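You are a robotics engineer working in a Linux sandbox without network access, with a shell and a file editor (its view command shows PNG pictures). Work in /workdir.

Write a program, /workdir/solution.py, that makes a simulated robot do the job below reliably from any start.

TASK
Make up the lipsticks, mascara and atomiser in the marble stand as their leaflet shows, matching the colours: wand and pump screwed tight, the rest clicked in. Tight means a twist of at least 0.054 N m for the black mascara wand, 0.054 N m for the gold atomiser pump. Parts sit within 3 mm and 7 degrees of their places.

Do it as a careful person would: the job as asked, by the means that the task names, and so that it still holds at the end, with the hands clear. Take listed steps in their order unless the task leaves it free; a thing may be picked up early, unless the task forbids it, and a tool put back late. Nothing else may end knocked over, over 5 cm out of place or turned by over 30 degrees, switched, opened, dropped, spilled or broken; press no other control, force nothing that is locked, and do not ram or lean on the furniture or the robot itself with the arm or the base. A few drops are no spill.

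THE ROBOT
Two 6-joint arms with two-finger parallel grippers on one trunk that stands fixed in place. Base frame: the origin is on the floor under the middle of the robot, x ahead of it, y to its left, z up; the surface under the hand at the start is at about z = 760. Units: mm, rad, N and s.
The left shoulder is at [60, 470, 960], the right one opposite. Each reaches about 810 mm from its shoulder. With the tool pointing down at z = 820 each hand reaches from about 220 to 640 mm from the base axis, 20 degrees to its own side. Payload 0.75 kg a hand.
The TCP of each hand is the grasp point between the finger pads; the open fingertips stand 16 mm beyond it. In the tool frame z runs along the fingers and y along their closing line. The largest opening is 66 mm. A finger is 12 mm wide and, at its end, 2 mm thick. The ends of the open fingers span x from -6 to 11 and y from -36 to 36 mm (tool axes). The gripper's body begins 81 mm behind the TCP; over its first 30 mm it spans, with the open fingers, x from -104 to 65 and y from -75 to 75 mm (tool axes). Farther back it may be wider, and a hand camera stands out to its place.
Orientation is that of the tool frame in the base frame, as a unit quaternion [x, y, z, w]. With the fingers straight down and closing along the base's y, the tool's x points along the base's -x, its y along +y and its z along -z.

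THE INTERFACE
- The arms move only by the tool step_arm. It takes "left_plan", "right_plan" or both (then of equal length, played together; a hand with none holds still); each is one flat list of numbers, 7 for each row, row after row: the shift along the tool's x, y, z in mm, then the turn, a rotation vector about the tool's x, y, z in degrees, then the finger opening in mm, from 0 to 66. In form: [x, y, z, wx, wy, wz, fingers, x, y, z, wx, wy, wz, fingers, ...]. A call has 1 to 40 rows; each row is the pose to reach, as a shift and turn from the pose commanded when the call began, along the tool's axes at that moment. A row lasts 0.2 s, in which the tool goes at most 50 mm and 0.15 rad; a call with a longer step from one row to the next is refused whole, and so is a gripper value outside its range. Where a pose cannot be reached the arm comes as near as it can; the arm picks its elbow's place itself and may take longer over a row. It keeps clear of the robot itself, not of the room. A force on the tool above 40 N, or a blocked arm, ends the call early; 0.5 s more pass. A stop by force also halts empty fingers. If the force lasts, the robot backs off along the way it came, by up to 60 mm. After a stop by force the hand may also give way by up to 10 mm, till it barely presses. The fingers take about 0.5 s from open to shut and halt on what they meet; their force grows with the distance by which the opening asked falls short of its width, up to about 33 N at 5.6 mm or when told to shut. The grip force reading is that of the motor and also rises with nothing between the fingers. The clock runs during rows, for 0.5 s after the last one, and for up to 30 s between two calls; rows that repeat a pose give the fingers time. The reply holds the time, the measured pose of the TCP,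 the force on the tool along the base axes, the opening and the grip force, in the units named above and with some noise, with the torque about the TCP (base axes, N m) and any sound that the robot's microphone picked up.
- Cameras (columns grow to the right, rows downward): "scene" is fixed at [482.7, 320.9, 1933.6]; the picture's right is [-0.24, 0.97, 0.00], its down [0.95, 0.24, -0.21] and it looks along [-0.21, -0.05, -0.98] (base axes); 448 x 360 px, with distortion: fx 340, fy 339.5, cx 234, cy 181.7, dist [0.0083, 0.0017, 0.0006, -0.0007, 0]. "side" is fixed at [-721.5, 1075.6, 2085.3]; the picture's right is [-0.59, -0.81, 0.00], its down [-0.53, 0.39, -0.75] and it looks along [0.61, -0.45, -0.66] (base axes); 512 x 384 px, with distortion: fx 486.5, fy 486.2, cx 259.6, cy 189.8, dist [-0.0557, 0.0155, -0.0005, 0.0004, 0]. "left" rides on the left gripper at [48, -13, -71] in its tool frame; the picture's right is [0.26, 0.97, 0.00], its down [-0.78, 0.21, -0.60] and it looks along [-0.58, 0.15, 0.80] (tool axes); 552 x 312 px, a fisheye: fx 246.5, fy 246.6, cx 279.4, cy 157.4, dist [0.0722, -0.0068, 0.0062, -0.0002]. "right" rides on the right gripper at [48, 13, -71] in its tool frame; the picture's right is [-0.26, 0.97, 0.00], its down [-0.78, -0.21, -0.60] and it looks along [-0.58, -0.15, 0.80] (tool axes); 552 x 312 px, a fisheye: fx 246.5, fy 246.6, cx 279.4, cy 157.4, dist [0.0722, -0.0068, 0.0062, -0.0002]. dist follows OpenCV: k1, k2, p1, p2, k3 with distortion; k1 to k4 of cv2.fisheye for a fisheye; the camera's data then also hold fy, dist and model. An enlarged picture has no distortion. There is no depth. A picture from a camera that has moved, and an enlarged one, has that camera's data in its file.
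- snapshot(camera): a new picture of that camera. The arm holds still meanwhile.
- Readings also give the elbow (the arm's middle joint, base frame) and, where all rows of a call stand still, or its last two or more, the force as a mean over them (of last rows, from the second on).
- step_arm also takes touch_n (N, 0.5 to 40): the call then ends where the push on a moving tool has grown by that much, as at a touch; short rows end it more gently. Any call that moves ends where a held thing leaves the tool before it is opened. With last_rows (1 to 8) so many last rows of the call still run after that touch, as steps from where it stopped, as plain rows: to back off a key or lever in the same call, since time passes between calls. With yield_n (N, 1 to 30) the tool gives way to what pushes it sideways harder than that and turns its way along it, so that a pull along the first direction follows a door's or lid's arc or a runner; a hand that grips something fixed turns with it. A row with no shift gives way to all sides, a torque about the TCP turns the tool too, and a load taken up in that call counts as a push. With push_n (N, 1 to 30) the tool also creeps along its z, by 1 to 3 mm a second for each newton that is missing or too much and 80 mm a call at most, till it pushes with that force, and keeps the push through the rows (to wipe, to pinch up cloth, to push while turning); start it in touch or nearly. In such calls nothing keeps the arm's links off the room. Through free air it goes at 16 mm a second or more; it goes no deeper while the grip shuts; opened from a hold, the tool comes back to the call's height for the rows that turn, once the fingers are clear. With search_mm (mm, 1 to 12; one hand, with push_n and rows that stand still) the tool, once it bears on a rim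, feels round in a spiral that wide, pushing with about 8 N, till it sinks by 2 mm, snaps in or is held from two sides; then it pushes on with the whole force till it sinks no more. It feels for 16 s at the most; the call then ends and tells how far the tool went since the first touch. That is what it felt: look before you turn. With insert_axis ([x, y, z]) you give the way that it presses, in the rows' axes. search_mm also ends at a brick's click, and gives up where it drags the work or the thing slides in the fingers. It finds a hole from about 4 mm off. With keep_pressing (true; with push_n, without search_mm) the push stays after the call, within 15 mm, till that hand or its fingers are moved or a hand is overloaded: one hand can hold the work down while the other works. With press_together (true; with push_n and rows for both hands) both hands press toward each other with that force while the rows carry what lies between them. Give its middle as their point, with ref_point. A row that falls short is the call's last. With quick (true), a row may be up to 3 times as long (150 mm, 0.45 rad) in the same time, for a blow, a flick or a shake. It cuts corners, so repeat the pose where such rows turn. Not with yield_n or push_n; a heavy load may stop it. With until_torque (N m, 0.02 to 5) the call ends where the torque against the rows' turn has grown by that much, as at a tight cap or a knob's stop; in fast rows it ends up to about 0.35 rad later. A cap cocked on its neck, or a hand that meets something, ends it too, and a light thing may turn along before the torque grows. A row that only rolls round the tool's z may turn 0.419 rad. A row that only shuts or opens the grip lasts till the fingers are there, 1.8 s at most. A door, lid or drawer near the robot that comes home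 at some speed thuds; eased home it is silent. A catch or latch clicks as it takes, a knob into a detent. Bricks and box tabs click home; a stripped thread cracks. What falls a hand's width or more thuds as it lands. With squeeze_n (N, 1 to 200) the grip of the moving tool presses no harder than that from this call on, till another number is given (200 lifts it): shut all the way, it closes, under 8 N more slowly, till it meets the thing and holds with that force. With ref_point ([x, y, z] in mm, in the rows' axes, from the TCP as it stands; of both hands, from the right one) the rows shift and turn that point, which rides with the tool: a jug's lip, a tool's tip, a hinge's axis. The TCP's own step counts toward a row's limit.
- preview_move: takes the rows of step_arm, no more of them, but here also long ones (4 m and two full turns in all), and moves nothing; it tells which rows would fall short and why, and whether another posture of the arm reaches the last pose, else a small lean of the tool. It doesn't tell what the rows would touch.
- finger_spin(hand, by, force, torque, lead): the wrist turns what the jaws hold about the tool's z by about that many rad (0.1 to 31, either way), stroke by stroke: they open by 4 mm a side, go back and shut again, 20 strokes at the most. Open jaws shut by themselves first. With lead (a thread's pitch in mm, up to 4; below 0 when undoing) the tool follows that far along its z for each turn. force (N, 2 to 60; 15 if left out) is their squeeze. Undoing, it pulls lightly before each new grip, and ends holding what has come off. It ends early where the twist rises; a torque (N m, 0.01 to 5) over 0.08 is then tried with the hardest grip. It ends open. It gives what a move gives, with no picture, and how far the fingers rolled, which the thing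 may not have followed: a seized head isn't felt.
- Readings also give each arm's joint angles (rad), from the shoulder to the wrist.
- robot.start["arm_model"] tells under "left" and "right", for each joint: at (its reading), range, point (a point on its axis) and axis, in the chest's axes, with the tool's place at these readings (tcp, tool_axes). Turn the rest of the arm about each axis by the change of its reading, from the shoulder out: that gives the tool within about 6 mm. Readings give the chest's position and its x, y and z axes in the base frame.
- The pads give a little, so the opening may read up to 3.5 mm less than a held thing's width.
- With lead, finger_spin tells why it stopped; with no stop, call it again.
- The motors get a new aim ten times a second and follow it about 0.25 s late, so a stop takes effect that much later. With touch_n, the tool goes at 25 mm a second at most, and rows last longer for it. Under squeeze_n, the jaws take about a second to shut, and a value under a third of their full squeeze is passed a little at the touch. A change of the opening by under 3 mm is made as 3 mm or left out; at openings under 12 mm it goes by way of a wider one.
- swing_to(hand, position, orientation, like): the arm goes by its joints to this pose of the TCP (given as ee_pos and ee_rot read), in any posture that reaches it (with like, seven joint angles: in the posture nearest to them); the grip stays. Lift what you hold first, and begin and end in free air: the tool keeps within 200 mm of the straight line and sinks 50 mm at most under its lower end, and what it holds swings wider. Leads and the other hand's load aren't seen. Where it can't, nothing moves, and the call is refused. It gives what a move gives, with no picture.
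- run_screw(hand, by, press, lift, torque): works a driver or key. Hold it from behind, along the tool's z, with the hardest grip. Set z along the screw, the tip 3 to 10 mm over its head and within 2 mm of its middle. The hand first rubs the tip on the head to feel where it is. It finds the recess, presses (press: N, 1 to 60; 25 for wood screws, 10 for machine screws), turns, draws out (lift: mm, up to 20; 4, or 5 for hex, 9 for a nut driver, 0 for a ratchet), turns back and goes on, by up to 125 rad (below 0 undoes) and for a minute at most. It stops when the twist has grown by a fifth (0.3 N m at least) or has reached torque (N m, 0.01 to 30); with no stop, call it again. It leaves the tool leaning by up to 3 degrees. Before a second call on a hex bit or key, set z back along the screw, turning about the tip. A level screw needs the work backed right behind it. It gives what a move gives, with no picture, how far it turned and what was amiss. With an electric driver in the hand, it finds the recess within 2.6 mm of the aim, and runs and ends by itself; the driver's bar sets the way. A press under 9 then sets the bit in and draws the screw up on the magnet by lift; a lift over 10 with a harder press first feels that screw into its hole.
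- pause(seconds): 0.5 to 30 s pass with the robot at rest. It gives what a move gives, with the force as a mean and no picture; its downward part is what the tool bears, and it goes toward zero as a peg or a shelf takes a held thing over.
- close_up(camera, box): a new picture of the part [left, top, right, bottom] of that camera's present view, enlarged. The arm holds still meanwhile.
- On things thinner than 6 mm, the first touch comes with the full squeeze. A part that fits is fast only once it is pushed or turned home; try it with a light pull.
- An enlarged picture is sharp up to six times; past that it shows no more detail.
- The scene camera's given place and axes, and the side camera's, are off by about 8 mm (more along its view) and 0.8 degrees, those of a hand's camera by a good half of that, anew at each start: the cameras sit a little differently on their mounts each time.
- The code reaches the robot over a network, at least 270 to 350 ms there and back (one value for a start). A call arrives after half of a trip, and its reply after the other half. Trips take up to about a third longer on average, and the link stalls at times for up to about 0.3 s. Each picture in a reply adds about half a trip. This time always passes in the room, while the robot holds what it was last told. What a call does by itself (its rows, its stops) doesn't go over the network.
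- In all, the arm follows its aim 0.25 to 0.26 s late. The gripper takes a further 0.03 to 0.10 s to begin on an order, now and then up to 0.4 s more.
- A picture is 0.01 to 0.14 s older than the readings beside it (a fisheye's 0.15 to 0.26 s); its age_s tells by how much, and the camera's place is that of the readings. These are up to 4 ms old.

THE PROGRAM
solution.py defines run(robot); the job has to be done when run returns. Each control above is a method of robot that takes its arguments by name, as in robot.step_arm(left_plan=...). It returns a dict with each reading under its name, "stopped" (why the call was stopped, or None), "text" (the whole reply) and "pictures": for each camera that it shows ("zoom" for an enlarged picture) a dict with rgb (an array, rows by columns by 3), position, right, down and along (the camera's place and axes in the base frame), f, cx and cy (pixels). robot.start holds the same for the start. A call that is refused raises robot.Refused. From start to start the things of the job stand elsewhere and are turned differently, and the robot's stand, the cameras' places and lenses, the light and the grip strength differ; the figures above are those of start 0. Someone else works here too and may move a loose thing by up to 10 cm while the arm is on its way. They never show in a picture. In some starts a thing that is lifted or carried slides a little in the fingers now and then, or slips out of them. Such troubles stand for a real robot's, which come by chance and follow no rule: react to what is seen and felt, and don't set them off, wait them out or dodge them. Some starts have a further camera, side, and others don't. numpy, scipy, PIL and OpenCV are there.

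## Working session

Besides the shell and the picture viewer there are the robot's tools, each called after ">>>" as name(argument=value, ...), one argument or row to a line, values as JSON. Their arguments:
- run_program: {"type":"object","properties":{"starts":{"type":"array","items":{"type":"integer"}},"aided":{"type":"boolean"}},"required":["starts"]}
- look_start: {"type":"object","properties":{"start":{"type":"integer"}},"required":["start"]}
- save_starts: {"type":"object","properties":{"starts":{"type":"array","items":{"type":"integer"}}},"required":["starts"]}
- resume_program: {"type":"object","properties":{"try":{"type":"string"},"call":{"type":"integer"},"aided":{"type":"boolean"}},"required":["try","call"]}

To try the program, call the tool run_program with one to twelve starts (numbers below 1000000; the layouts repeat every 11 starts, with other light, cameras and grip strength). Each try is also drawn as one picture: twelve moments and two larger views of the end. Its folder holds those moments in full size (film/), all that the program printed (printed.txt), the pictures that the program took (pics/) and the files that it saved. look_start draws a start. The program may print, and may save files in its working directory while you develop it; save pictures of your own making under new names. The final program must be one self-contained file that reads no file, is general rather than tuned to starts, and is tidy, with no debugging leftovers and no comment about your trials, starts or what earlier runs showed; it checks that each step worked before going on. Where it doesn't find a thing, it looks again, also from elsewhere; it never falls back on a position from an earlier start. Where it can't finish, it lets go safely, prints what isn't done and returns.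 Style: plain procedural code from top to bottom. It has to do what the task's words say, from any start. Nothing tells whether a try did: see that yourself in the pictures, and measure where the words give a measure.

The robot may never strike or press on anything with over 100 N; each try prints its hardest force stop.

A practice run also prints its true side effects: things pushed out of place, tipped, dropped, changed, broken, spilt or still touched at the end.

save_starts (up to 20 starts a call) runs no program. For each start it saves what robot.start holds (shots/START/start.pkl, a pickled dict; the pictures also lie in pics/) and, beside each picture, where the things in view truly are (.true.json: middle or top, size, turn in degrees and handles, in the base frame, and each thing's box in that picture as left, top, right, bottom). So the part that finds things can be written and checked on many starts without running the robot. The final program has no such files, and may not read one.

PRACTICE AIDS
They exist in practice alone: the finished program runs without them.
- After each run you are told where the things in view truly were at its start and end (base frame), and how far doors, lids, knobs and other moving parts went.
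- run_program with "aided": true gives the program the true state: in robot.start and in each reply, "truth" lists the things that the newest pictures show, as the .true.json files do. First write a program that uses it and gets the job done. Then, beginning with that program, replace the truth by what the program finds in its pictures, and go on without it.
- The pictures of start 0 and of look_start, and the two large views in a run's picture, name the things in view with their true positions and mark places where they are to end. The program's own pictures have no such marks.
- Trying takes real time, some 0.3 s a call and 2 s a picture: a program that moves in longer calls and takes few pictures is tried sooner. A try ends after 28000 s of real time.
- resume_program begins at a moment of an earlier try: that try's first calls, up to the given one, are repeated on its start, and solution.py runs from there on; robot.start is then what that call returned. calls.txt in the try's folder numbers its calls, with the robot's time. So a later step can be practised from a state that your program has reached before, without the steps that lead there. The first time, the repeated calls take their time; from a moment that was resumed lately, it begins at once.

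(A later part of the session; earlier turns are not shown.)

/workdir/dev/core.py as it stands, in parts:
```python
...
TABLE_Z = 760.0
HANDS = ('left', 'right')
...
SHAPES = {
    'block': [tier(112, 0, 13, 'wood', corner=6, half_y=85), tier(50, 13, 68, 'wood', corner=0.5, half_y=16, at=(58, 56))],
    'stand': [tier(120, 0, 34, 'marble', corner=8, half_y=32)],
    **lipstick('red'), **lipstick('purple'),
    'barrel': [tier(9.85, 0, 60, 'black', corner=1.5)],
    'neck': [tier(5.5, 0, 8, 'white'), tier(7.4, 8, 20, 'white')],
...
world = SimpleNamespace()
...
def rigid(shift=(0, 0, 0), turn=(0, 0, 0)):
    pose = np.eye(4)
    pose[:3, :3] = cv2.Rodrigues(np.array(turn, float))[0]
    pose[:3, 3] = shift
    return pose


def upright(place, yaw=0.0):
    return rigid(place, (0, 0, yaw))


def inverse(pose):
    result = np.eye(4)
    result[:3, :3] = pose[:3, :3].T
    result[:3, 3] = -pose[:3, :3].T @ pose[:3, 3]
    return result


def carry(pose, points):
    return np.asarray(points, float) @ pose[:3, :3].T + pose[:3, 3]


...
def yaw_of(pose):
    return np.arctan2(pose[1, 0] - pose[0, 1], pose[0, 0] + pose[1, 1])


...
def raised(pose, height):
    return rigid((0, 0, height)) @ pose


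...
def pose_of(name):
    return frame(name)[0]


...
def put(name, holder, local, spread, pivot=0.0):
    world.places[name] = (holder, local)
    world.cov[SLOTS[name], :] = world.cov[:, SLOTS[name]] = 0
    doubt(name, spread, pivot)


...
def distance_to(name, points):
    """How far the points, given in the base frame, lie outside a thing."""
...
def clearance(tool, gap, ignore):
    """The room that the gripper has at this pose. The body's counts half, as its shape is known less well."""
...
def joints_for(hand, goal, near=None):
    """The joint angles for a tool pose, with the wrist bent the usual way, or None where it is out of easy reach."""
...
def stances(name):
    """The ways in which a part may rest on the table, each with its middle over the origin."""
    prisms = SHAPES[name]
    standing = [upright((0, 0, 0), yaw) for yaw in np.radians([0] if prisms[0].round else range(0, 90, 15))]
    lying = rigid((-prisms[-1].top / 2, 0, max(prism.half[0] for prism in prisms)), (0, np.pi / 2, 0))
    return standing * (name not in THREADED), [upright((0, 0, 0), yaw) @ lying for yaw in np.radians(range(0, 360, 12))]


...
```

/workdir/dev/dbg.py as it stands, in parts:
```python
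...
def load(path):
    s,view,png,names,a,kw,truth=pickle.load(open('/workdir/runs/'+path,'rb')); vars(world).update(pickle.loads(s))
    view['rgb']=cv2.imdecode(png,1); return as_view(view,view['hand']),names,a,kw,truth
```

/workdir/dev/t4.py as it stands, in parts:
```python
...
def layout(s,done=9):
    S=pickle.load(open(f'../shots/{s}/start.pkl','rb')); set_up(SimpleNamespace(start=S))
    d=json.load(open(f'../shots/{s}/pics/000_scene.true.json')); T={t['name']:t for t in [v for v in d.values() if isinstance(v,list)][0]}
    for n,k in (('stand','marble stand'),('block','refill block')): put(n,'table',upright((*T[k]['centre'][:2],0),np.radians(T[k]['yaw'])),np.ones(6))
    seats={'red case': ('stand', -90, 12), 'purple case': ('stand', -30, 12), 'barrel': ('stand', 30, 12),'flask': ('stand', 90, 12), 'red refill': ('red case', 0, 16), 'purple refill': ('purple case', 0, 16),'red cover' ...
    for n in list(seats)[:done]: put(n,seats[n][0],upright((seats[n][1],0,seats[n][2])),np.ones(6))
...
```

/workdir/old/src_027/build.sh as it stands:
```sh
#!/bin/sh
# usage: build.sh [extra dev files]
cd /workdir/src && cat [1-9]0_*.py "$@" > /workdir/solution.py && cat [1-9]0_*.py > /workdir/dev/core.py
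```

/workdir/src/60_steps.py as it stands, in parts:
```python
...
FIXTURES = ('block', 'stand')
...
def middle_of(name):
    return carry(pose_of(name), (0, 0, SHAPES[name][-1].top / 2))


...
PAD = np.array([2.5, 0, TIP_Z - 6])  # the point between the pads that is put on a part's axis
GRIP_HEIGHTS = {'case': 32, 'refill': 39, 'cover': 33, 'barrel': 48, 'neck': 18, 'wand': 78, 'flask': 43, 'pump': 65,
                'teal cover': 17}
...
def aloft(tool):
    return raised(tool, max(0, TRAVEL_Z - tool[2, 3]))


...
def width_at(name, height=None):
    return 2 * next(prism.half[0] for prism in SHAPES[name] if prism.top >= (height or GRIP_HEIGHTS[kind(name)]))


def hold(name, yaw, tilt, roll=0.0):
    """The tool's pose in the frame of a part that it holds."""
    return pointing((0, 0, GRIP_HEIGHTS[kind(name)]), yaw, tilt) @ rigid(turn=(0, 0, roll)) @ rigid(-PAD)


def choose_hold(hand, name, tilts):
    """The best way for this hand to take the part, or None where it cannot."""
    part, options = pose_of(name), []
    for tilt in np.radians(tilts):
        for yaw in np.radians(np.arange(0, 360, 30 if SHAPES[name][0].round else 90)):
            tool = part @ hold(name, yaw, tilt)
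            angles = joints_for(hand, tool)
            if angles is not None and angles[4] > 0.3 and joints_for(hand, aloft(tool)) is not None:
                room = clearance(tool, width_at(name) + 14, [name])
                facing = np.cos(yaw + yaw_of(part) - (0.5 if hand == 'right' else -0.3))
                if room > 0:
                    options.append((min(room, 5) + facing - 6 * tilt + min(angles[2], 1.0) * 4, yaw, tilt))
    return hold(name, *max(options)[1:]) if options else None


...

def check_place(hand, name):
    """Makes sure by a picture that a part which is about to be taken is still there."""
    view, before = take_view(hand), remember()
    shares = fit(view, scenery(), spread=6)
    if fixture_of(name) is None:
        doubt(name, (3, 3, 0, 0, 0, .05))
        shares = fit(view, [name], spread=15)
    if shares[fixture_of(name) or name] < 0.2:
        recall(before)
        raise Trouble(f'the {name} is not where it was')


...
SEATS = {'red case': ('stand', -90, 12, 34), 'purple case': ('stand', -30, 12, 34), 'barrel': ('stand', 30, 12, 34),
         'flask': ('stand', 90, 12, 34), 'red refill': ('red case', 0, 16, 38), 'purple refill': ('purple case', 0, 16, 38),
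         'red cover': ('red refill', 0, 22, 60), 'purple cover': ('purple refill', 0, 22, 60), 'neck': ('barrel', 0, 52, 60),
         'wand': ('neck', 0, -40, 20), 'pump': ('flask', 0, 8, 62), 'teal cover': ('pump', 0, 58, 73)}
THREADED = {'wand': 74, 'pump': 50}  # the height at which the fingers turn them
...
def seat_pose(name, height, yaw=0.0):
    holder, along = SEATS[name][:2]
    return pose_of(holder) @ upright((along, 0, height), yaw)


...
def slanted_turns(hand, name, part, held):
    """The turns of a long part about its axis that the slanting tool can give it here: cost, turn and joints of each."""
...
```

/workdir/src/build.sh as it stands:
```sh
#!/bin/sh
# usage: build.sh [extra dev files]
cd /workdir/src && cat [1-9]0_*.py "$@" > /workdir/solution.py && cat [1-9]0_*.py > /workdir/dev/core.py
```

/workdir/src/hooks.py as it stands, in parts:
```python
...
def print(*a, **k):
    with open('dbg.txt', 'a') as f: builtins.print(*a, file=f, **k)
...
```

View /workdir/start0/pics/000_scene.png

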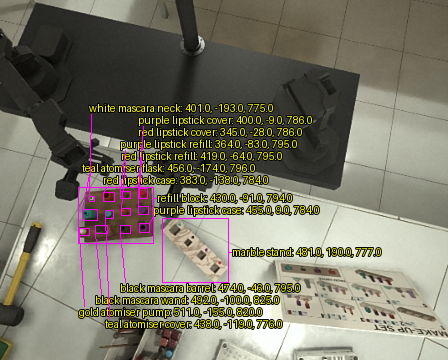

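```bash
cd /workdir/src; mkdir -p ../old/src_029; cp *.py ../old/src_029/; python3 - <<'E'
import re
p='60_steps.py'; s=open(p).read()
s=s.replace("'flask': 43, 'pump': 65,","'flask': 43, 'pump': 55,")
a=s.index('def choose_hold'); b=s.index('def check_place')
s=s[:a]+'''def ease(hand, name, tool):
    """How easily a hand comes down to this pose about a part: the more the better, and 0 where it cannot."""
    low = joints_for(hand, tool)
    high = None if low is None else joints_for(hand, aloft(tool), low)
    if high is None or min(low[4], high[4]) < 0.3 or np.abs(high - low).max() > 1:
        return 0
    room = clearance(tool, width_at(name) + 14, [name])
    return (room > 0) * (min(room, 5) + 4 * min(low[2], 1) + 2 * min(low[4], high[4], 0.6))


def choose_hold(hand, name, tilts):
    """The best way for this hand to take a standing part, or None where it cannot."""
    part, options = pose_of(name), []
    for tilt in np.radians(tilts):
        for yaw in np.radians(np.arange(0, 360, 30 if SHAPES[name][0].round else 90)):
            score = ease(hand, name, part @ hold(name, yaw, tilt))
            if score:
                options.append((score + np.cos(yaw + yaw_of(part) - (0.5 if hand == 'right' else -0.3)) - 6 * tilt, yaw, tilt))
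    return hold(name, *max(options)[1:]) if options else None


def free_spots():
    """Free places on the table that both hands reach, well back from its edge; the best come first."""
    spots = np.array([(x, y, TABLE_Z + 5) for x in range(280, 400, 10) for y in range(-60, 200, 10)], float)
    room = np.minimum(distance_to('block', spots), distance_to('stand', spots))
    right, left = (np.linalg.norm(spots[:, :2] - world.arms[hand].points[1, :2], axis=1) for hand in ('right', 'left'))
    cost = 10 * (45 - room).clip(0) + 5 * (right - 590).clip(0) + 5 * (left - 555).clip(0) - spots[:, 0]
    chosen = []
    for spot in spots[cost.argsort()][room[cost.argsort()] > 25] - (0, 0, 5):
        if all(np.linalg.norm(spot - other) > 30 for other in chosen):
            chosen.append(spot)
    return chosen[:8]


def standing_place(hand, name, held):
    """Where on the table, and turned how, this hand can stand a part that it holds so; None where it cannot."""
    for spot in free_spots():
        options = []
        for yaw in np.radians(np.arange(0, 360, 15)):
            tool = upright(spot, yaw) @ held
            score = ease(hand, name, tool)
            if score:
                options.append((score + np.cos(joints_for(hand, tool)[5]), yaw))
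        if options:
            return upright(spot, max(options)[1])
    return None


def plan_righting(name, part):
    """A hand and a slanting hold with which a part that lies so can be taken and then turned upright; or None."""
    options, rise = [], max(0, 10 - middle_at(name, part)[2] + TABLE_Z)
    for hand in HANDS:
        for tilt in np.radians(np.arange(30, 71, 5)):
            for roll in (0, np.pi):
                held = inverse(part) @ raised(part @ hold(name, np.arctan2(-part[2, 1], -part[2, 0]), tilt, roll), rise)
                options.append((ease(hand, name, part @ held) - 4 * abs(tilt - 0.9), hand, held))
    for score, hand, held in sorted(options, key=lambda option: -option[0]):
        if score > 0 and (slanted_turns(hand, name, seat_pose(name, SEATS[name][2]), held) if name in THREADED
                          else standing_place(hand, name, held) is not None):
            return hand, held
    return None


def middle_at(name, pose):
    return carry(pose, (0, 0, SHAPES[name][-1].top / 2))


'''+s[b:]
open(p,'w').write(s)
E
./build.sh; cd ../dev; cat > t10.py <<'E'
from t4 import *
import collections
rng=np.random.default_rng(int(sys.argv[1])); res=collections.Counter()
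for i in range(int(sys.argv[2])):
    s=rng.integers(11); k=rng.integers(12); name=list(SEATS)[k]; layout(s,min(k,10))
    spot=free_spots()[0]
    while True:
        p=spot+np.r_[rng.uniform(-100,100,2),0]
        pose=rigid(p)@stances(name)[1][rng.integers(30)]
        pts=carry(pose,[(0,0,z) for z in np.linspace(0,SHAPES[name][-1].top,5)])
        if p[0]>255 and np.linalg.norm(p-spot)<105 and min(distance_to(f,pts).min() for f in FIXTURES)>25: break
    put(name,'table',raised(pose,-760),np.ones(6))
    t=time.time(); r=plan_righting(name,pose)
    up=np.arctan2(-pose[2,1],-pose[2,0]); rise=max(0,10-middle_of(name)[2]+760)
    vert=max(ease(h,name,raised(pose@hold(name,up,np.radians(t),ro),rise)) for h in HANDS for ro in (0,np.pi) for t in (75,90,105))
    res[r is not None, vert>0]+=1
    print(s,name,p[:2].round(),np.degrees(np.arctan2(pose[1,2],pose[0,2])).round(), (r[0],np.degrees(np.arccos(-r[1][2,2])).round(),'camtop' if (pose@r[1])[2,0]>0 else 'camunder') if r else None,round(vert,1),round(time.time()-t,1),flush=True)
print(res)
E
export OMP_NUM_THREADS=1; (timeout 500 python3 t10.py 0 40 > /tmp/a.txt &  timeout 500 python3 t10.py 1 40 > /tmp/b.txt; wait); cat /tmp/a.txt /tmp/b.txt | sed 's/np.float64//g'
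```

```text
9 purple cover [274. -42.] 24.0 ('left', (60.0), 'camtop') 10.2 0.8
0 barrel [275. 123.] -108.0 None 9.2 0.5
0 red cover [300.  35.] 144.0 None 10.2 2.9
0 red case [267.  94.] 132.0 None 10.2 0.5
9 red cover [282.  47.] -108.0 None 10.2 0.4
9 red case [292.  64.] -24.0 ('left', (65.0), 'camtop') 10.2 10.6
2 flask [301. -10.] 12.0 ('left', (70.0), 'camtop') 10.2 5.6
10 purple case [344. 159.] 144.0 None 10.2 0.5
6 teal cover [302. 112.] 144.0 None 9.5 3.0
5 purple refill [263.  96.] -36.0 ('left', (70.0), 'camtop') 9.2 0.7
10 teal cover [266. 120.] 48.0 ('left', (55.0), 'camtop') 9.5 7.6
10 teal cover [328.  49.] 84.0 ('left', (55.0), 'camtop') 9.5 1.0
1 teal cover [326. 143.] 120.0 None 9.5 0.5
1 red cover [298.  67.] -60.0 ('right', (60.0), 'camtop') 10.2 0.9
6 wand [293. 124.] -72.0 ('left', (60.0), 'camtop') 9.5 0.8
6 neck [284.  71.] -24.0 ('left', (55.0), 'camtop') 9.2 5.5
2 purple cover [361. 139.] 96.0 ('left', (55.0), 'camtop') 10.2 1.1
8 purple case [286.  68.] 132.0 None 10.2 0.5
5 teal cover [268.  84.] 84.0 None 9.5 0.6
0 neck [273.  29.] -48.0 ('right', (55.0), 'camtop') 9.2 3.5
10 red cover [325.  65.] 108.0 ('left', (40.0), 'camunder') 10.2 7.9
0 red cover [360. 142.] -156.0 ('left', (45.0), 'camunder') 10.2 13.2
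0 red case [340.  99.] 108.0 ('left', (40.0), 'camunder') 10.2 8.1
1 neck [258.  29.] -12.0 ('left', (55.0), 'camtop') 9.2 15.5
9 barrel [318. 148.] -72.0 ('left', (70.0), 'camtop') 9.2 0.9
5 barrel [371. 133.] -48.0 None 9.2 0.6
0 red cover [325. 126.] 168.0 None 10.2 13.2
10 purple case [284. 119.] -84.0 ('left', (60.0), 'camtop') 10.2 0.9
7 barrel [285. 166.] -60.0 ('left', (70.0), 'camtop') 9.2 0.6
7 teal cover [301. 121.] 180.0 None 9.5 3.0
10 barrel [279. 114.] -156.0 None 9.2 0.7
6 pump [305.  46.] -132.0 None 9.6 1.0
4 flask [337. 135.] -156.0 ('left', (50.0), 'camunder') 10.2 3.4
9 purple cover [290. -16.] 108.0 None 10.2 0.5
4 neck [288.  88.] -96.0 ('left', (55.0), 'camtop') 9.2 12.4
8 purple case [373.  83.] 60.0 None 10.2 12.4
3 purple refill [296. -15.] -120.0 None 9.2 0.5
10 neck [293.  26.] -144.0 None 9.2 0.7
10 red refill [363.  89.] -108.0 ('left', (60.0), 'camtop') 9.2 0.8
8 purple cover [279. 168.] -156.0 None 10.2 0.6
Counter({(True, np.True_): 21, (False, np.True_): 19})
5 red cover [302.  35.] -24.0 ('right', (65.0), 'camtop') 10.2 0.8
3 wand [312.  60.] 24.0 ('left', (65.0), 'camunder') 9.5 0.8
0 pump [267.  31.] 156.0 None 8.8 0.6
9 barrel [272. 100.] 12.0 ('left', (65.0), 'camtop') 9.2 1.0
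3 purple refill [358. 121.] 72.0 ('left', (50.0), 'camunder') 9.2 0.9
6 wand [312. 111.] 12.0 ('left', (65.0), 'camunder') 9.5 0.8
1 red cover [377. 107.] -72.0 None 6.4 5.4
9 barrel [263.  78.] 96.0 None 9.2 0.6
9 wand [283.  88.] -96.0 None 9.5 0.6
1 red cover [316.  95.] -144.0 None 10.2 15.2
5 purple cover [326. 123.] 108.0 ('left', (40.0), 'camunder') 10.2 5.5
6 purple case [278.  69.] -72.0 ('right', (65.0), 'camtop') 10.2 1.9
9 barrel [295.  34.] 36.0 ('left', (65.0), 'camtop') 9.2 1.0
5 purple cover [331.  67.] 156.0 None 10.2 12.6
9 neck [293.  40.] -108.0 None 9.2 12.7
6 red refill [273.  23.] 96.0 None 9.2 0.6
10 red cover [372.  79.] -84.0 None 0.0 0.6
3 teal cover [328.  -7.] 24.0 None 9.5 12.4
2 purple case [321. 107.] -24.0 ('left', (60.0), 'camtop') 10.2 1.0
3 pump [276. 118.] 132.0 None 8.8 0.6
6 red refill [314.  22.] -120.0 ('left', (70.0), 'camtop') 9.0 0.8
1 red refill [339. 144.] -84.0 ('left', (70.0), 'camtop') 9.2 0.9
3 red cover [319.  -8.] -96.0 ('right', (60.0), 'camtop') 10.2 1.0
5 pump [292. 120.] -12.0 ('left', (55.0), 'camunder') 9.6 0.8
2 purple cover [309.  24.] -12.0 None 10.2 5.2
5 wand [285.  62.] 36.0 ('left', (65.0), 'camtop') 9.5 0.9
1 red refill [386.  70.] -60.0 None 9.0 0.4
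2 flask [355.  64.] -156.0 ('left', (50.0), 'camunder') 10.2 1.0
1 red case [271.  52.] -24.0 ('left', (65.0), 'camtop') 10.2 8.0
8 purple case [359. 104.] -132.0 ('left', (65.0), 'camtop') 10.2 0.8
9 red refill [278. -30.] -72.0 ('right', (70.0), 'camtop') 9.2 1.8
8 red cover [286. 107.] 60.0 ('left', (55.0), 'camtop') 10.2 1.0
1 flask [283.  33.] 12.0 ('left', (50.0), 'camunder') 10.2 0.9
5 pump [308. 125.] 132.0 None 9.6 0.5
5 purple refill [295.  60.] 168.0 None 9.2 0.6
6 wand [295.  75.] 168.0 None 9.5 0.5
5 teal cover [332. 117.] -156.0 None 9.5 25.5
0 red cover [352.  74.] 132.0 None 10.2 2.9
4 flask [280. 159.] 156.0 None 10.2 0.7
7 barrel [365. 119.] -60.0 ('left', (70.0), 'camtop') 9.2 0.7
Counter({(True, np.True_): 21, (False, np.True_): 18, (False, np.False_): 1})
```

```bash
cd /workdir/runs; for r in 029_start7 029_start6; do echo $r; grep "candidate" $r/dbg.txt | sed 's/\[ */[/; s/  */ /g' | awk '{print $2, $(NF-1), $NF}' | python3 -c "
import sys,collections,numpy as np
d=collections.defaultdict(list)
for l in sys.stdin:
    a,b,c=l.split(); d[a,b].append(float(c))
for k,v in d.items(): print(k,len(v),np.percentile(v,[0,25,50,75,100]).round(2))
"; done; python3 - <<'E'
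import pickle,numpy as np
L=pickle.load(open('/workdir/runs/029_start7/log.pkl','rb'))
for n,k,kw,r in L[416:430]+L[430::150]:
    t=[(t['centre'],t['tilt'],t['yaw']) for t in r.get('truth',[]) or [] if 'purple' in t['name'] and 'cover' in t['name']]
    print(n,r.get('clock'),t)
E
```

```text
029_start7
('table', '0.0') 59 [0.   0.11 0.16 0.28 0.43]
('table', '1.6') 65 [0.   0.11 0.21 0.6  0.74]
('block', '0.0') 10 [0.05 0.08 0.09 0.11 0.15]
('purple', '0.0') 8 [0.06 0.13 0.18 0.25 0.31]
029_start6
('block', '0.0') 40 [0.05 0.2  0.26 0.32 1.  ]
('table', '1.6') 259 [0.02 0.13 0.18 0.23 0.52]
('flask', '0.0') 41 [0.05 0.14 0.16 0.21 0.29]
417 691.2 [([344.0, 117.0, 772.0], 88, -37.0)]
418 None [([347.0, 120.0, 771.0], 89, -36.0)]
419 693.2 [([347.0, 120.0, 771.0], 89, -36.0)]
420 695.0 [([347.0, 120.0, 771.0], 89, -36.0)]
421 696.7 [([347.0, 120.0, 771.0], 89, -36.0)]
422 697.9 [([347.0, 120.0, 771.0], 89, -36.0)]
423 701.2 [([347.0, 120.0, 771.0], 89, -36.0)]
424 704.4 [([347.0, 120.0, 771.0], 89, -36.0)]
425 None [([347.0, 120.0, 771.0], 89, -36.0)]
426 708.1 [([347.0, 120.0, 771.0], 89, -36.0)]
427 711.1 [([347.0, 120.0, 771.0], 89, -36.0)]
428 None [([347.0, 120.0, 771.0], 89, -36.0)]
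429 714.6 [([347.0, 120.0, 771.0], 89, -36.0)]
430 718.9 [([347.0, 120.0, 771.0], 89, -36.0)]
431 None [([347.0, 120.0, 771.0], 89, -36.0)]
581 None [([347.0, 120.0, 771.0], 89, -36.0)]
731 None [([347.0, 120.0, 771.0], 89, -36.0)]
```

```bash
cd /workdir/runs; python3 - <<'E'
import re,numpy as np,glob
for r in ('029_start6','029_start7','028_start2','019_start3','019_start4','019_start5'):
    rows=[]
    for l in open(r+'/dbg.txt'):
        m=re.match(r'\s+fit (\d+) #(\d+) (\w+) z([\d.]+) (.*)\((\d+)\) all ([\d.]+) own ([\d.]+) B ([-\d.]+) S ([-\d.]+)',l)
        if m and int(m[2])<600: rows.append((m[3],float(m[4]),m[5],int(m[6]),*map(float,m.groups()[6:])))
    for hand,col in (('right',6),('left',7)):
        v=[x[col] for x in rows if x[0]==hand and x[1]<1.1 and x[3]>5 and x[col]>=0]
        if v: print(r,hand,len(v),np.percentile(v,[0,5,25,50,75,100]).round(2))
    v=[x[5] for x in rows if x[1]<1.1 and x[3]==1]
    if v: print(r,'single',len(v),np.percentile(v,[0,5,25,50,75,100]).round(2))
E
sed -n '12,45p' 029_start6/dbg.txt | cut -c1-150
```

```text
029_start6 right 49 [0.8  0.85 0.92 0.97 1.   1.  ]
029_start6 left 54 [0.   0.47 0.8  0.9  0.93 0.96]
029_start6 single 29 [0.28 0.36 0.59 0.66 0.75 0.95]
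029_start7 right 47 [0.9  0.92 0.95 0.97 0.98 1.  ]
029_start7 left 54 [0.58 0.71 0.8  0.86 0.91 0.97]
029_start7 single 121 [0.   0.   0.24 0.39 0.7  0.96]
  fit 10 #35 right z1.5 red case(1) all 0.65 own 0.65 B -1.00 S -1.00 moved [-0.27  0.89 -0.33] [0.77 0.46 0.24]
in hand [10.09  0.34 39.79] 22.9
  fit 11 #37 right z1.5 red case(1) all 0.67 own 0.67 B -1.00 S -1.00 moved [ 0.2   0.67 -0.41] [ 0.33 -0.39  0.08]
  fit 12 #38 right z1.0 red case(14) all 0.64 own 0.35 B 0.97 S 0.84 moved [ 0.02 -0.02  0.  ] [0.01 0.01 0.01]
set down [ 0.97 -0.79  0.21 -0.   -0.    0.  ]
  fit 13 #43 right z1.0 stand(13) all 0.71 own 0.91 B 1.00 S 0.91 moved [ 0.36 -0.09 -0.66] [-0.05 -0.09  0.  ]
  fit 14 #43 right z1.0 red case(1) all 0.63 own 0.63 B -1.00 S -1.00 moved [ 0.72 -0.9  -0.23] [ 0.03 -0.04  0.73]
  fit 15 #46 left z1.0 stand(13) all 0.74 own 0.90 B 1.00 S 0.90 moved [-0.22  0.75  0.46] [ 0.1  -0.07  0.  ]
  fit 16 #46 left z1.0 red case(1) all 0.85 own 0.85 B -1.00 S -1.00 moved [ 0.13 -0.68 -0.28] [ 0.03 -0.04 -0.54]
  fit 17 #48 left z1.0 stand(13) all 0.71 own 0.88 B 1.00 S 0.88 moved [0.02 0.29 0.4 ] [ 0.05  0.03 -0.08]
  fit 18 #48 left z1.0 red case(1) all 0.67 own 0.67 B -1.00 S -1.00 moved [ 0.04  0.17 -0.29] [ 0.02 -0.04  1.19]
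  fit 19 #50 left z1.0 red case(14) all 0.72 own 0.72 B 0.97 S 0.95 moved [-0.05  0.28  0.09] [ 0.03 -0.03 -0.01]
at grasp [-0.37 -0.67  0.16 -0.   -0.   -0.  ]
  fit 20 #55 left z1.5 red case(1) all 0.59 own 0.59 B -1.00 S -1.00 moved [0.41 1.96 0.08] [ 0.05 -0.88 -0.25]
in hand [ 1.4   0.38 40.31] 22.9
  fit 21 #57 left z1.5 red case(1) all 0.61 own 0.61 B -1.00 S -1.00 moved [ 0.06 -0.04 -0.14] [-0.09  0.02  0.01]
  fit 22 #58 left z1.0 red case(14) all 0.76 own 0.50 B 1.00 S 0.94 moved [-0.   -0.03 -0.02] [-0.02  0.01 -0.01]
  fit 23 #60 left z1.0 red case(14) all 0.83 own 0.59 B 0.25 S 0.92 moved [ 0.   -0.02 -0.02] [-0.02  0.    0.  ]
== MARK hover red case call 60
  fit 24 #62 left z1.5 red case(14) all 0.68 own 0.64 B 0.00 S 0.73 moved [-0.06 -0.25  0.08] [-0.23  0.07 -0.05]
  aimed red case [ 0.13 -1.01 37.35] 0.1
  lowered [ 0.73 -0.14 28.32]
  lowered [ 0.64  0.29 19.8 ]
  lowered [ 0.51  0.76 17.98]
  fit 25 #74 left z1.3 red case(14) all 0.86 own 0.99 B 0.00 S 0.80 moved [-0.37 -0.2  -0.13] [0.27 0.2  0.29]
  fit 26 #74 left z1.3 red case(14) all 0.86 own 0.96 B 0.00 S 0.80 moved [-0.51 -0.24 -5.53] [0.28 0.09 0.36]
seated red case [ 0.11  0.09 11.6 ] [np.float64(0.99), np.float64(0.96)] [([513.0, 263.0, 791.0], 0)]
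== MARK done red case True call 74
  fit 27 #77 right z1.0 red case(14) all 0.81 own 0.64 B 1.00 S 0.81 moved [ 0.88 -0.5  -2.39] [-0.19 -0.02 -0.03]
  fit 28 #79 right z1.0 red case(14) all 0.72 own 0.61 B 0.96 S 0.82 moved [ 0.06  0.15 -0.01] [-0.    0.02 -0.02]
  fit 29 #81 right z1.0 purple case(14) all 0.68 own 0.74 B 0.83 S 0.81 moved [-0.24 -0.12  0.28] [ 0.01  0.04 -0.01]
at grasp [ 0.82 -0.23  0.77 -0.    0.   -0.  ]
  fit 30 #86 right z1.5 purple case(1) all 0.60 own 0.60 B -1.00 S -1.00 moved [-0.14 -1.25  0.39] [-0.48  0.05  0.7 ]
in hand [10.35  0.3  38.63] 22.9
```

```bash
cd /workdir/runs; grep -h "left z1.0" 029_start6/dbg.txt 029_start7/dbg.txt 02[0-8]_start2/dbg.txt | awk '{for(i=1;i<=NF;i++) if($i=="S" && $(i+1)>=0 && $(i+1)<0.65) print}' | awk '{n=substr($3,2)+0; if (n<700) print}' | cut -c1-110 | head -30; echo; grep -h "z1.0" 029_start6/dbg.txt | grep "(1)" | head -30 | cut -c1-130; sed -n '/MARK done neck/,/MARK done wand/p' 029_start6/dbg.txt | cut -c1-140 | head -60
```

```text
  fit 182 #490 left z1.0 neck(14) all 0.65 own 0.00 B 0.55 S 0.00 moved [ 0.17  0.63 -0.49] [ 0.11 -0.02  0.04
  fit 183 #492 left z1.0 neck(14) all 0.64 own 0.00 B 0.58 S 0.00 moved [0.14 0.15 0.05] [ 0.03 -0.03 -0.  ]
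  fit 184 #494 left z1.0 wand(14) all 0.66 own 0.56 B 0.74 S 0.00 moved [ 0.06 -0.01 -0.04] [-0.01  0.01  0.01
  fit 19 #52 left z1.0 red case(14) all 0.64 own 0.62 B 0.96 S 0.58 moved [ 0.37 -0.29 -0.01] [-0.08 -0.12  0.

  fit 2 #16 left z1.0 stand(1) all 0.95 own 0.95 B -1.00 S 0.95 moved [-0.23  3.49  0.42] [-0.33  1.04  0.22]
  fit 5 #22 left z1.0 stand(1) all 0.94 own 0.94 B -1.00 S 0.94 moved [-0.18 -0.01  0.97] [0.07 0.02 0.09]
  fit 14 #43 right z1.0 red case(1) all 0.63 own 0.63 B -1.00 S -1.00 moved [ 0.72 -0.9  -0.23] [ 0.03 -0.04  0.73]
  fit 16 #46 left z1.0 red case(1) all 0.85 own 0.85 B -1.00 S -1.00 moved [ 0.13 -0.68 -0.28] [ 0.03 -0.04 -0.54]
  fit 18 #48 left z1.0 red case(1) all 0.67 own 0.67 B -1.00 S -1.00 moved [ 0.04  0.17 -0.29] [ 0.02 -0.04  1.19]
  fit 34 #94 right z1.0 purple case(1) all 0.75 own 0.75 B -1.00 S -1.00 moved [ 0.56  0.87 -0.15] [ 0.04  0.02 -0.42]
  fit 36 #97 left z1.0 purple case(1) all 0.80 own 0.80 B -1.00 S -1.00 moved [ 0.87  0.16 -0.06] [ 0.01 -0.01 -0.62]
  fit 38 #99 left z1.0 purple case(1) all 0.70 own 0.70 B -1.00 S -1.00 moved [-0.25  0.1  -0.16] [0.02 0.01 1.12]
  fit 54 #144 right z1.0 barrel(1) all 0.63 own 0.63 B -1.00 S -1.00 moved [ 0.77 -0.25 -0.05] [ 0.03 -0.03  0.06]
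  fit 56 #147 left z1.0 barrel(1) all 0.86 own 0.86 B -1.00 S -1.00 moved [-0.02 -1.    0.06] [-0.04  0.    0.82]
  fit 58 #149 left z1.0 barrel(1) all 0.61 own 0.61 B -1.00 S -1.00 moved [0.2  0.06 0.02] [-0.03 -0.01 -0.39]
  fit 74 #193 right z1.0 flask(1) all 0.64 own 0.64 B -1.00 S -1.00 moved [ 0.34 -0.74  0.01] [ 0.01 -0.02  0.75]
  fit 76 #196 left z1.0 flask(1) all 0.75 own 0.75 B -1.00 S -1.00 moved [ 0.39 -0.98 -0.02] [-0.01 -0.    0.11]
  fit 78 #198 left z1.0 flask(1) all 0.60 own 0.60 B -1.00 S -1.00 moved [-0.12 -0.12 -0.08] [-0.01 -0.01 -0.11]
  fit 94 #241 right z1.0 red refill(1) all 0.47 own 0.47 B -1.00 S -1.00 moved [ 1.25 -1.27 -0.05] [ 0.01 -0.   -0.11]
  fit 96 #244 left z1.0 red refill(1) all 0.37 own 0.37 B -1.00 S -1.00 moved [-1.43 -0.04 -0.05] [ 0.02  0.   -0.13]
  fit 98 #246 left z1.0 red refill(1) all 0.35 own 0.35 B -1.00 S -1.00 moved [ 0.31  0.27 -0.04] [0.01 0.01 0.4 ]
  fit 113 #294 right z1.0 purple refill(1) all 0.47 own 0.47 B -1.00 S -1.00 moved [ 1.09 -1.   -0.05] [0.   0.01 0.26]
  fit 115 #297 left z1.0 purple refill(1) all 0.28 own 0.28 B -1.00 S -1.00 moved [-1.27  0.05 -0.04] [ 0.01 -0.   -0.13]
  fit 117 #299 left z1.0 purple refill(1) all 0.39 own 0.39 B -1.00 S -1.00 moved [ 1.01  0.52 -0.04] [0.01 0.   0.15]
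  fit 132 #348 right z1.0 red cover(1) all 0.56 own 0.56 B -1.00 S -1.00 moved [0.07 1.33 0.  ] [-0.01  0.01 -0.12]
  fit 134 #351 left z1.0 red cover(1) all 0.77 own 0.77 B -1.00 S -1.00 moved [ 0.62 -1.62  0.06] [-0.02 -0.   -0.23]
  fit 136 #353 left z1.0 red cover(1) all 0.71 own 0.71 B -1.00 S -1.00 moved [0.19 0.24 0.09] [-0.03 -0.01  0.39]
  fit 151 #405 right z1.0 purple cover(1) all 0.63 own 0.63 B -1.00 S -1.00 moved [ 0.68  0.08 -0.01] [ 0.01  0.01 -0.15]
  fit 153 #408 left z1.0 purple cover(1) all 0.74 own 0.74 B -1.00 S -1.00 moved [ 0.38 -0.8   0.1 ] [-0.02 -0.01 -0.1 ]
  fit 155 #410 left z1.0 purple cover(1) all 0.66 own 0.66 B -1.00 S -1.00 moved [0.06 0.07 0.1 ] [-0.03 -0.02  0.28]
  fit 170 #455 right z1.0 neck(1) all 0.69 own 0.69 B -1.00 S -1.00 moved [ 0.32  0.56 -0.03] [ 0. -0.  0.]
  fit 172 #458 left z1.0 neck(1) all 0.72 own 0.72 B -1.00 S -1.00 moved [ 1.18 -1.   -0.03] [ 0.    0.   -0.19]
  fit 174 #460 left z1.0 neck(1) all 0.59 own 0.59 B -1.00 S -1.00 moved [0.11 0.09 0.01] [-0.01  0.    0.04]
  fit 206 #620 right z1.0 pump(1) all 0.43 own 0.43 B -1.00 S -1.00 moved [-0.1  -0.11  0.13] [ 0.34 -0.37 -0.03]
== MARK done neck True call 487
transfer wand left 50.0
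  fit 182 #490 left z1.0 neck(14) all 0.65 own 0.00 B 0.55 S 0.00 moved [ 0.17  0.63 -0.49] [ 0.11 -0.02  0.04]
  fit 183 #492 left z1.0 neck(14) all 0.64 own 0.00 B 0.58 S 0.00 moved [0.14 0.15 0.05] [ 0.03 -0.03 -0.  ]
  fit 184 #494 left z1.0 wand(14) all 0.66 own 0.56 B 0.74 S 0.00 moved [ 0.06 -0.01 -0.04] [-0.01  0.01  0.01]
at grasp [0.28 0.79 0.61 0.01 0.   0.  ]
  fit 185 #500 left z1.6 wand(1) all 0.74 own 0.74 B -1.00 S -1.00 moved [ 0.5  -1.48  1.23] [-0.18 -0.16 -0.06]
in hand [-55.64   0.27  56.2 ] 19.5
  fit 186 #502 left z1.6 wand(1) all 0.91 own 0.91 B -1.00 S -1.00 moved [-0.21  0.13  0.02] [ 0.11  0.12 -0.1 ]
  fit 187 #503 left z1.0 wand(14) all 0.84 own 0.79 B 0.99 S 0.88 moved [-0.    0.06 -0.05] [ 0.03  0.01 -0.02]
  fit 188 #505 left z1.0 wand(14) all 0.85 own 0.69 B 1.00 S 0.94 moved [ 0.01  0.04 -0.02] [ 0.02  0.   -0.03]
  fit 189 #507 right z1.0 stand(13) all 0.71 own 0.77 B 0.87 S 0.77 moved [ 0.19  0.19 -0.93] [-0.1  -0.06 -0.17]
  fit 190 #508 right z1.5 wand(1) all 0.76 own 0.76 B -1.00 S -1.00 moved [-1.6   0.68 -0.89] [ 0.3   1.22 -0.03]
== MARK hover wand call 508
  fit 191 #510 right z1.8 wand(14) all 0.77 own 0.78 B 0.00 S 0.87 moved [-0.22 -0.15  0.02] [0.04 0.09 0.02]
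  fit 192 #511 left z1.6 wand(14) all 0.77 own 0.59 B 1.00 S 0.89 moved [-0.26 -0.24  0.34] [ 0.11  0.23 -0.11]
  aimed wand [-0.04 -0.16 22.34] 0.3
  lowered [ 0.03  0.86 14.91]
  lowered [0.96 1.78 6.15]
  lowered [ 0.98  2.06 -2.38]
  lowered [  0.62   1.6  -10.67]
  lowered [  0.45   1.88 -19.58]
  lowered [  0.9    1.46 -27.78]
  lowered [  0.49   1.38 -33.45]
  fit 193 #523 left z1.3 wand(14) all 0.80 own 0.75 B 1.00 S 0.92 moved [-0.04 -0.6   1.16] [-0.34  0.17 -0.14]
  fit 194 #523 left z1.3 wand(14) all 0.79 own 0.71 B 1.00 S 0.93 moved [-0.05 -0.61  0.76] [-0.34  0.15 -0.14]
seated wand [  0.07  -0.01 -32.86] [np.float64(0.75), np.float64(0.71)] [([476.0, 149.0, 835.0], 0)]
  fit 195 #524 right z1.9 wand(14) all 0.71 own 0.55 B 0.00 S 0.86 moved [ 0.14  0.19 -0.4 ] [-0.    0.11 -0.07]
  from the side [  0.09  -0.03 -33.52]
  fit 196 #528 left z1.0 wand(14) all 0.72 own 0.72 B 0.96 S 0.79 moved [ 1.22 -0.49 -0.24] [-0.05 -0.17 -0.16]
  fit 197 #530 left z1.0 wand(14) all 0.72 own 0.76 B 1.00 S 0.79 moved [ 0.11  0.26 -0.  ] [ 0.06 -0.03 -0.06]
  fit 198 #532 left z1.0 wand(14) all 0.74 own 0.88 B 1.00 S 0.84 moved [0.33 0.27 0.25] [ 0.07 -0.08 -0.12]
at grasp [ 0.    0.54 -1.58 -0.    0.    0.  ]
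== MARK round wand call 534
  stroke 0 0.063 [ 0.01 -0.02  0.07  0.08  0.03] 30.9
  stroke 1 0.063 [-0.03  0.01  0.03  0.06  0.02] 30.9
  stroke 2 0.063 [-0.05  0.01 -0.    0.07 -0.01] 30.9
  stroke 3 0.063 [-0.   -0.    0.02  0.04 -0.  ] 30.9
  stroke 4 0.063 [ 0.03  0.04 -0.01  0.07 -0.  ] 30.9
  stroke 5 0.063 [ 0.01 -0.03 -0.02 -0.    0.02] 30.9
  stroke 6 0.063 [0.07 0.02 0.02 0.19 0.17] 30.9
  fit 199 #598 left z1.5 wand(14) all 0.76 own 0.72 B 1.00 S 0.85 moved [ 0.14 -0.78  0.73] [-0.61 -0.02 -0.11]
screwed wand [ -0.1    0.02 -38.6 ] [([476.0, 150.0, 829.0], 0)]
== MARK done wand True call 598
```

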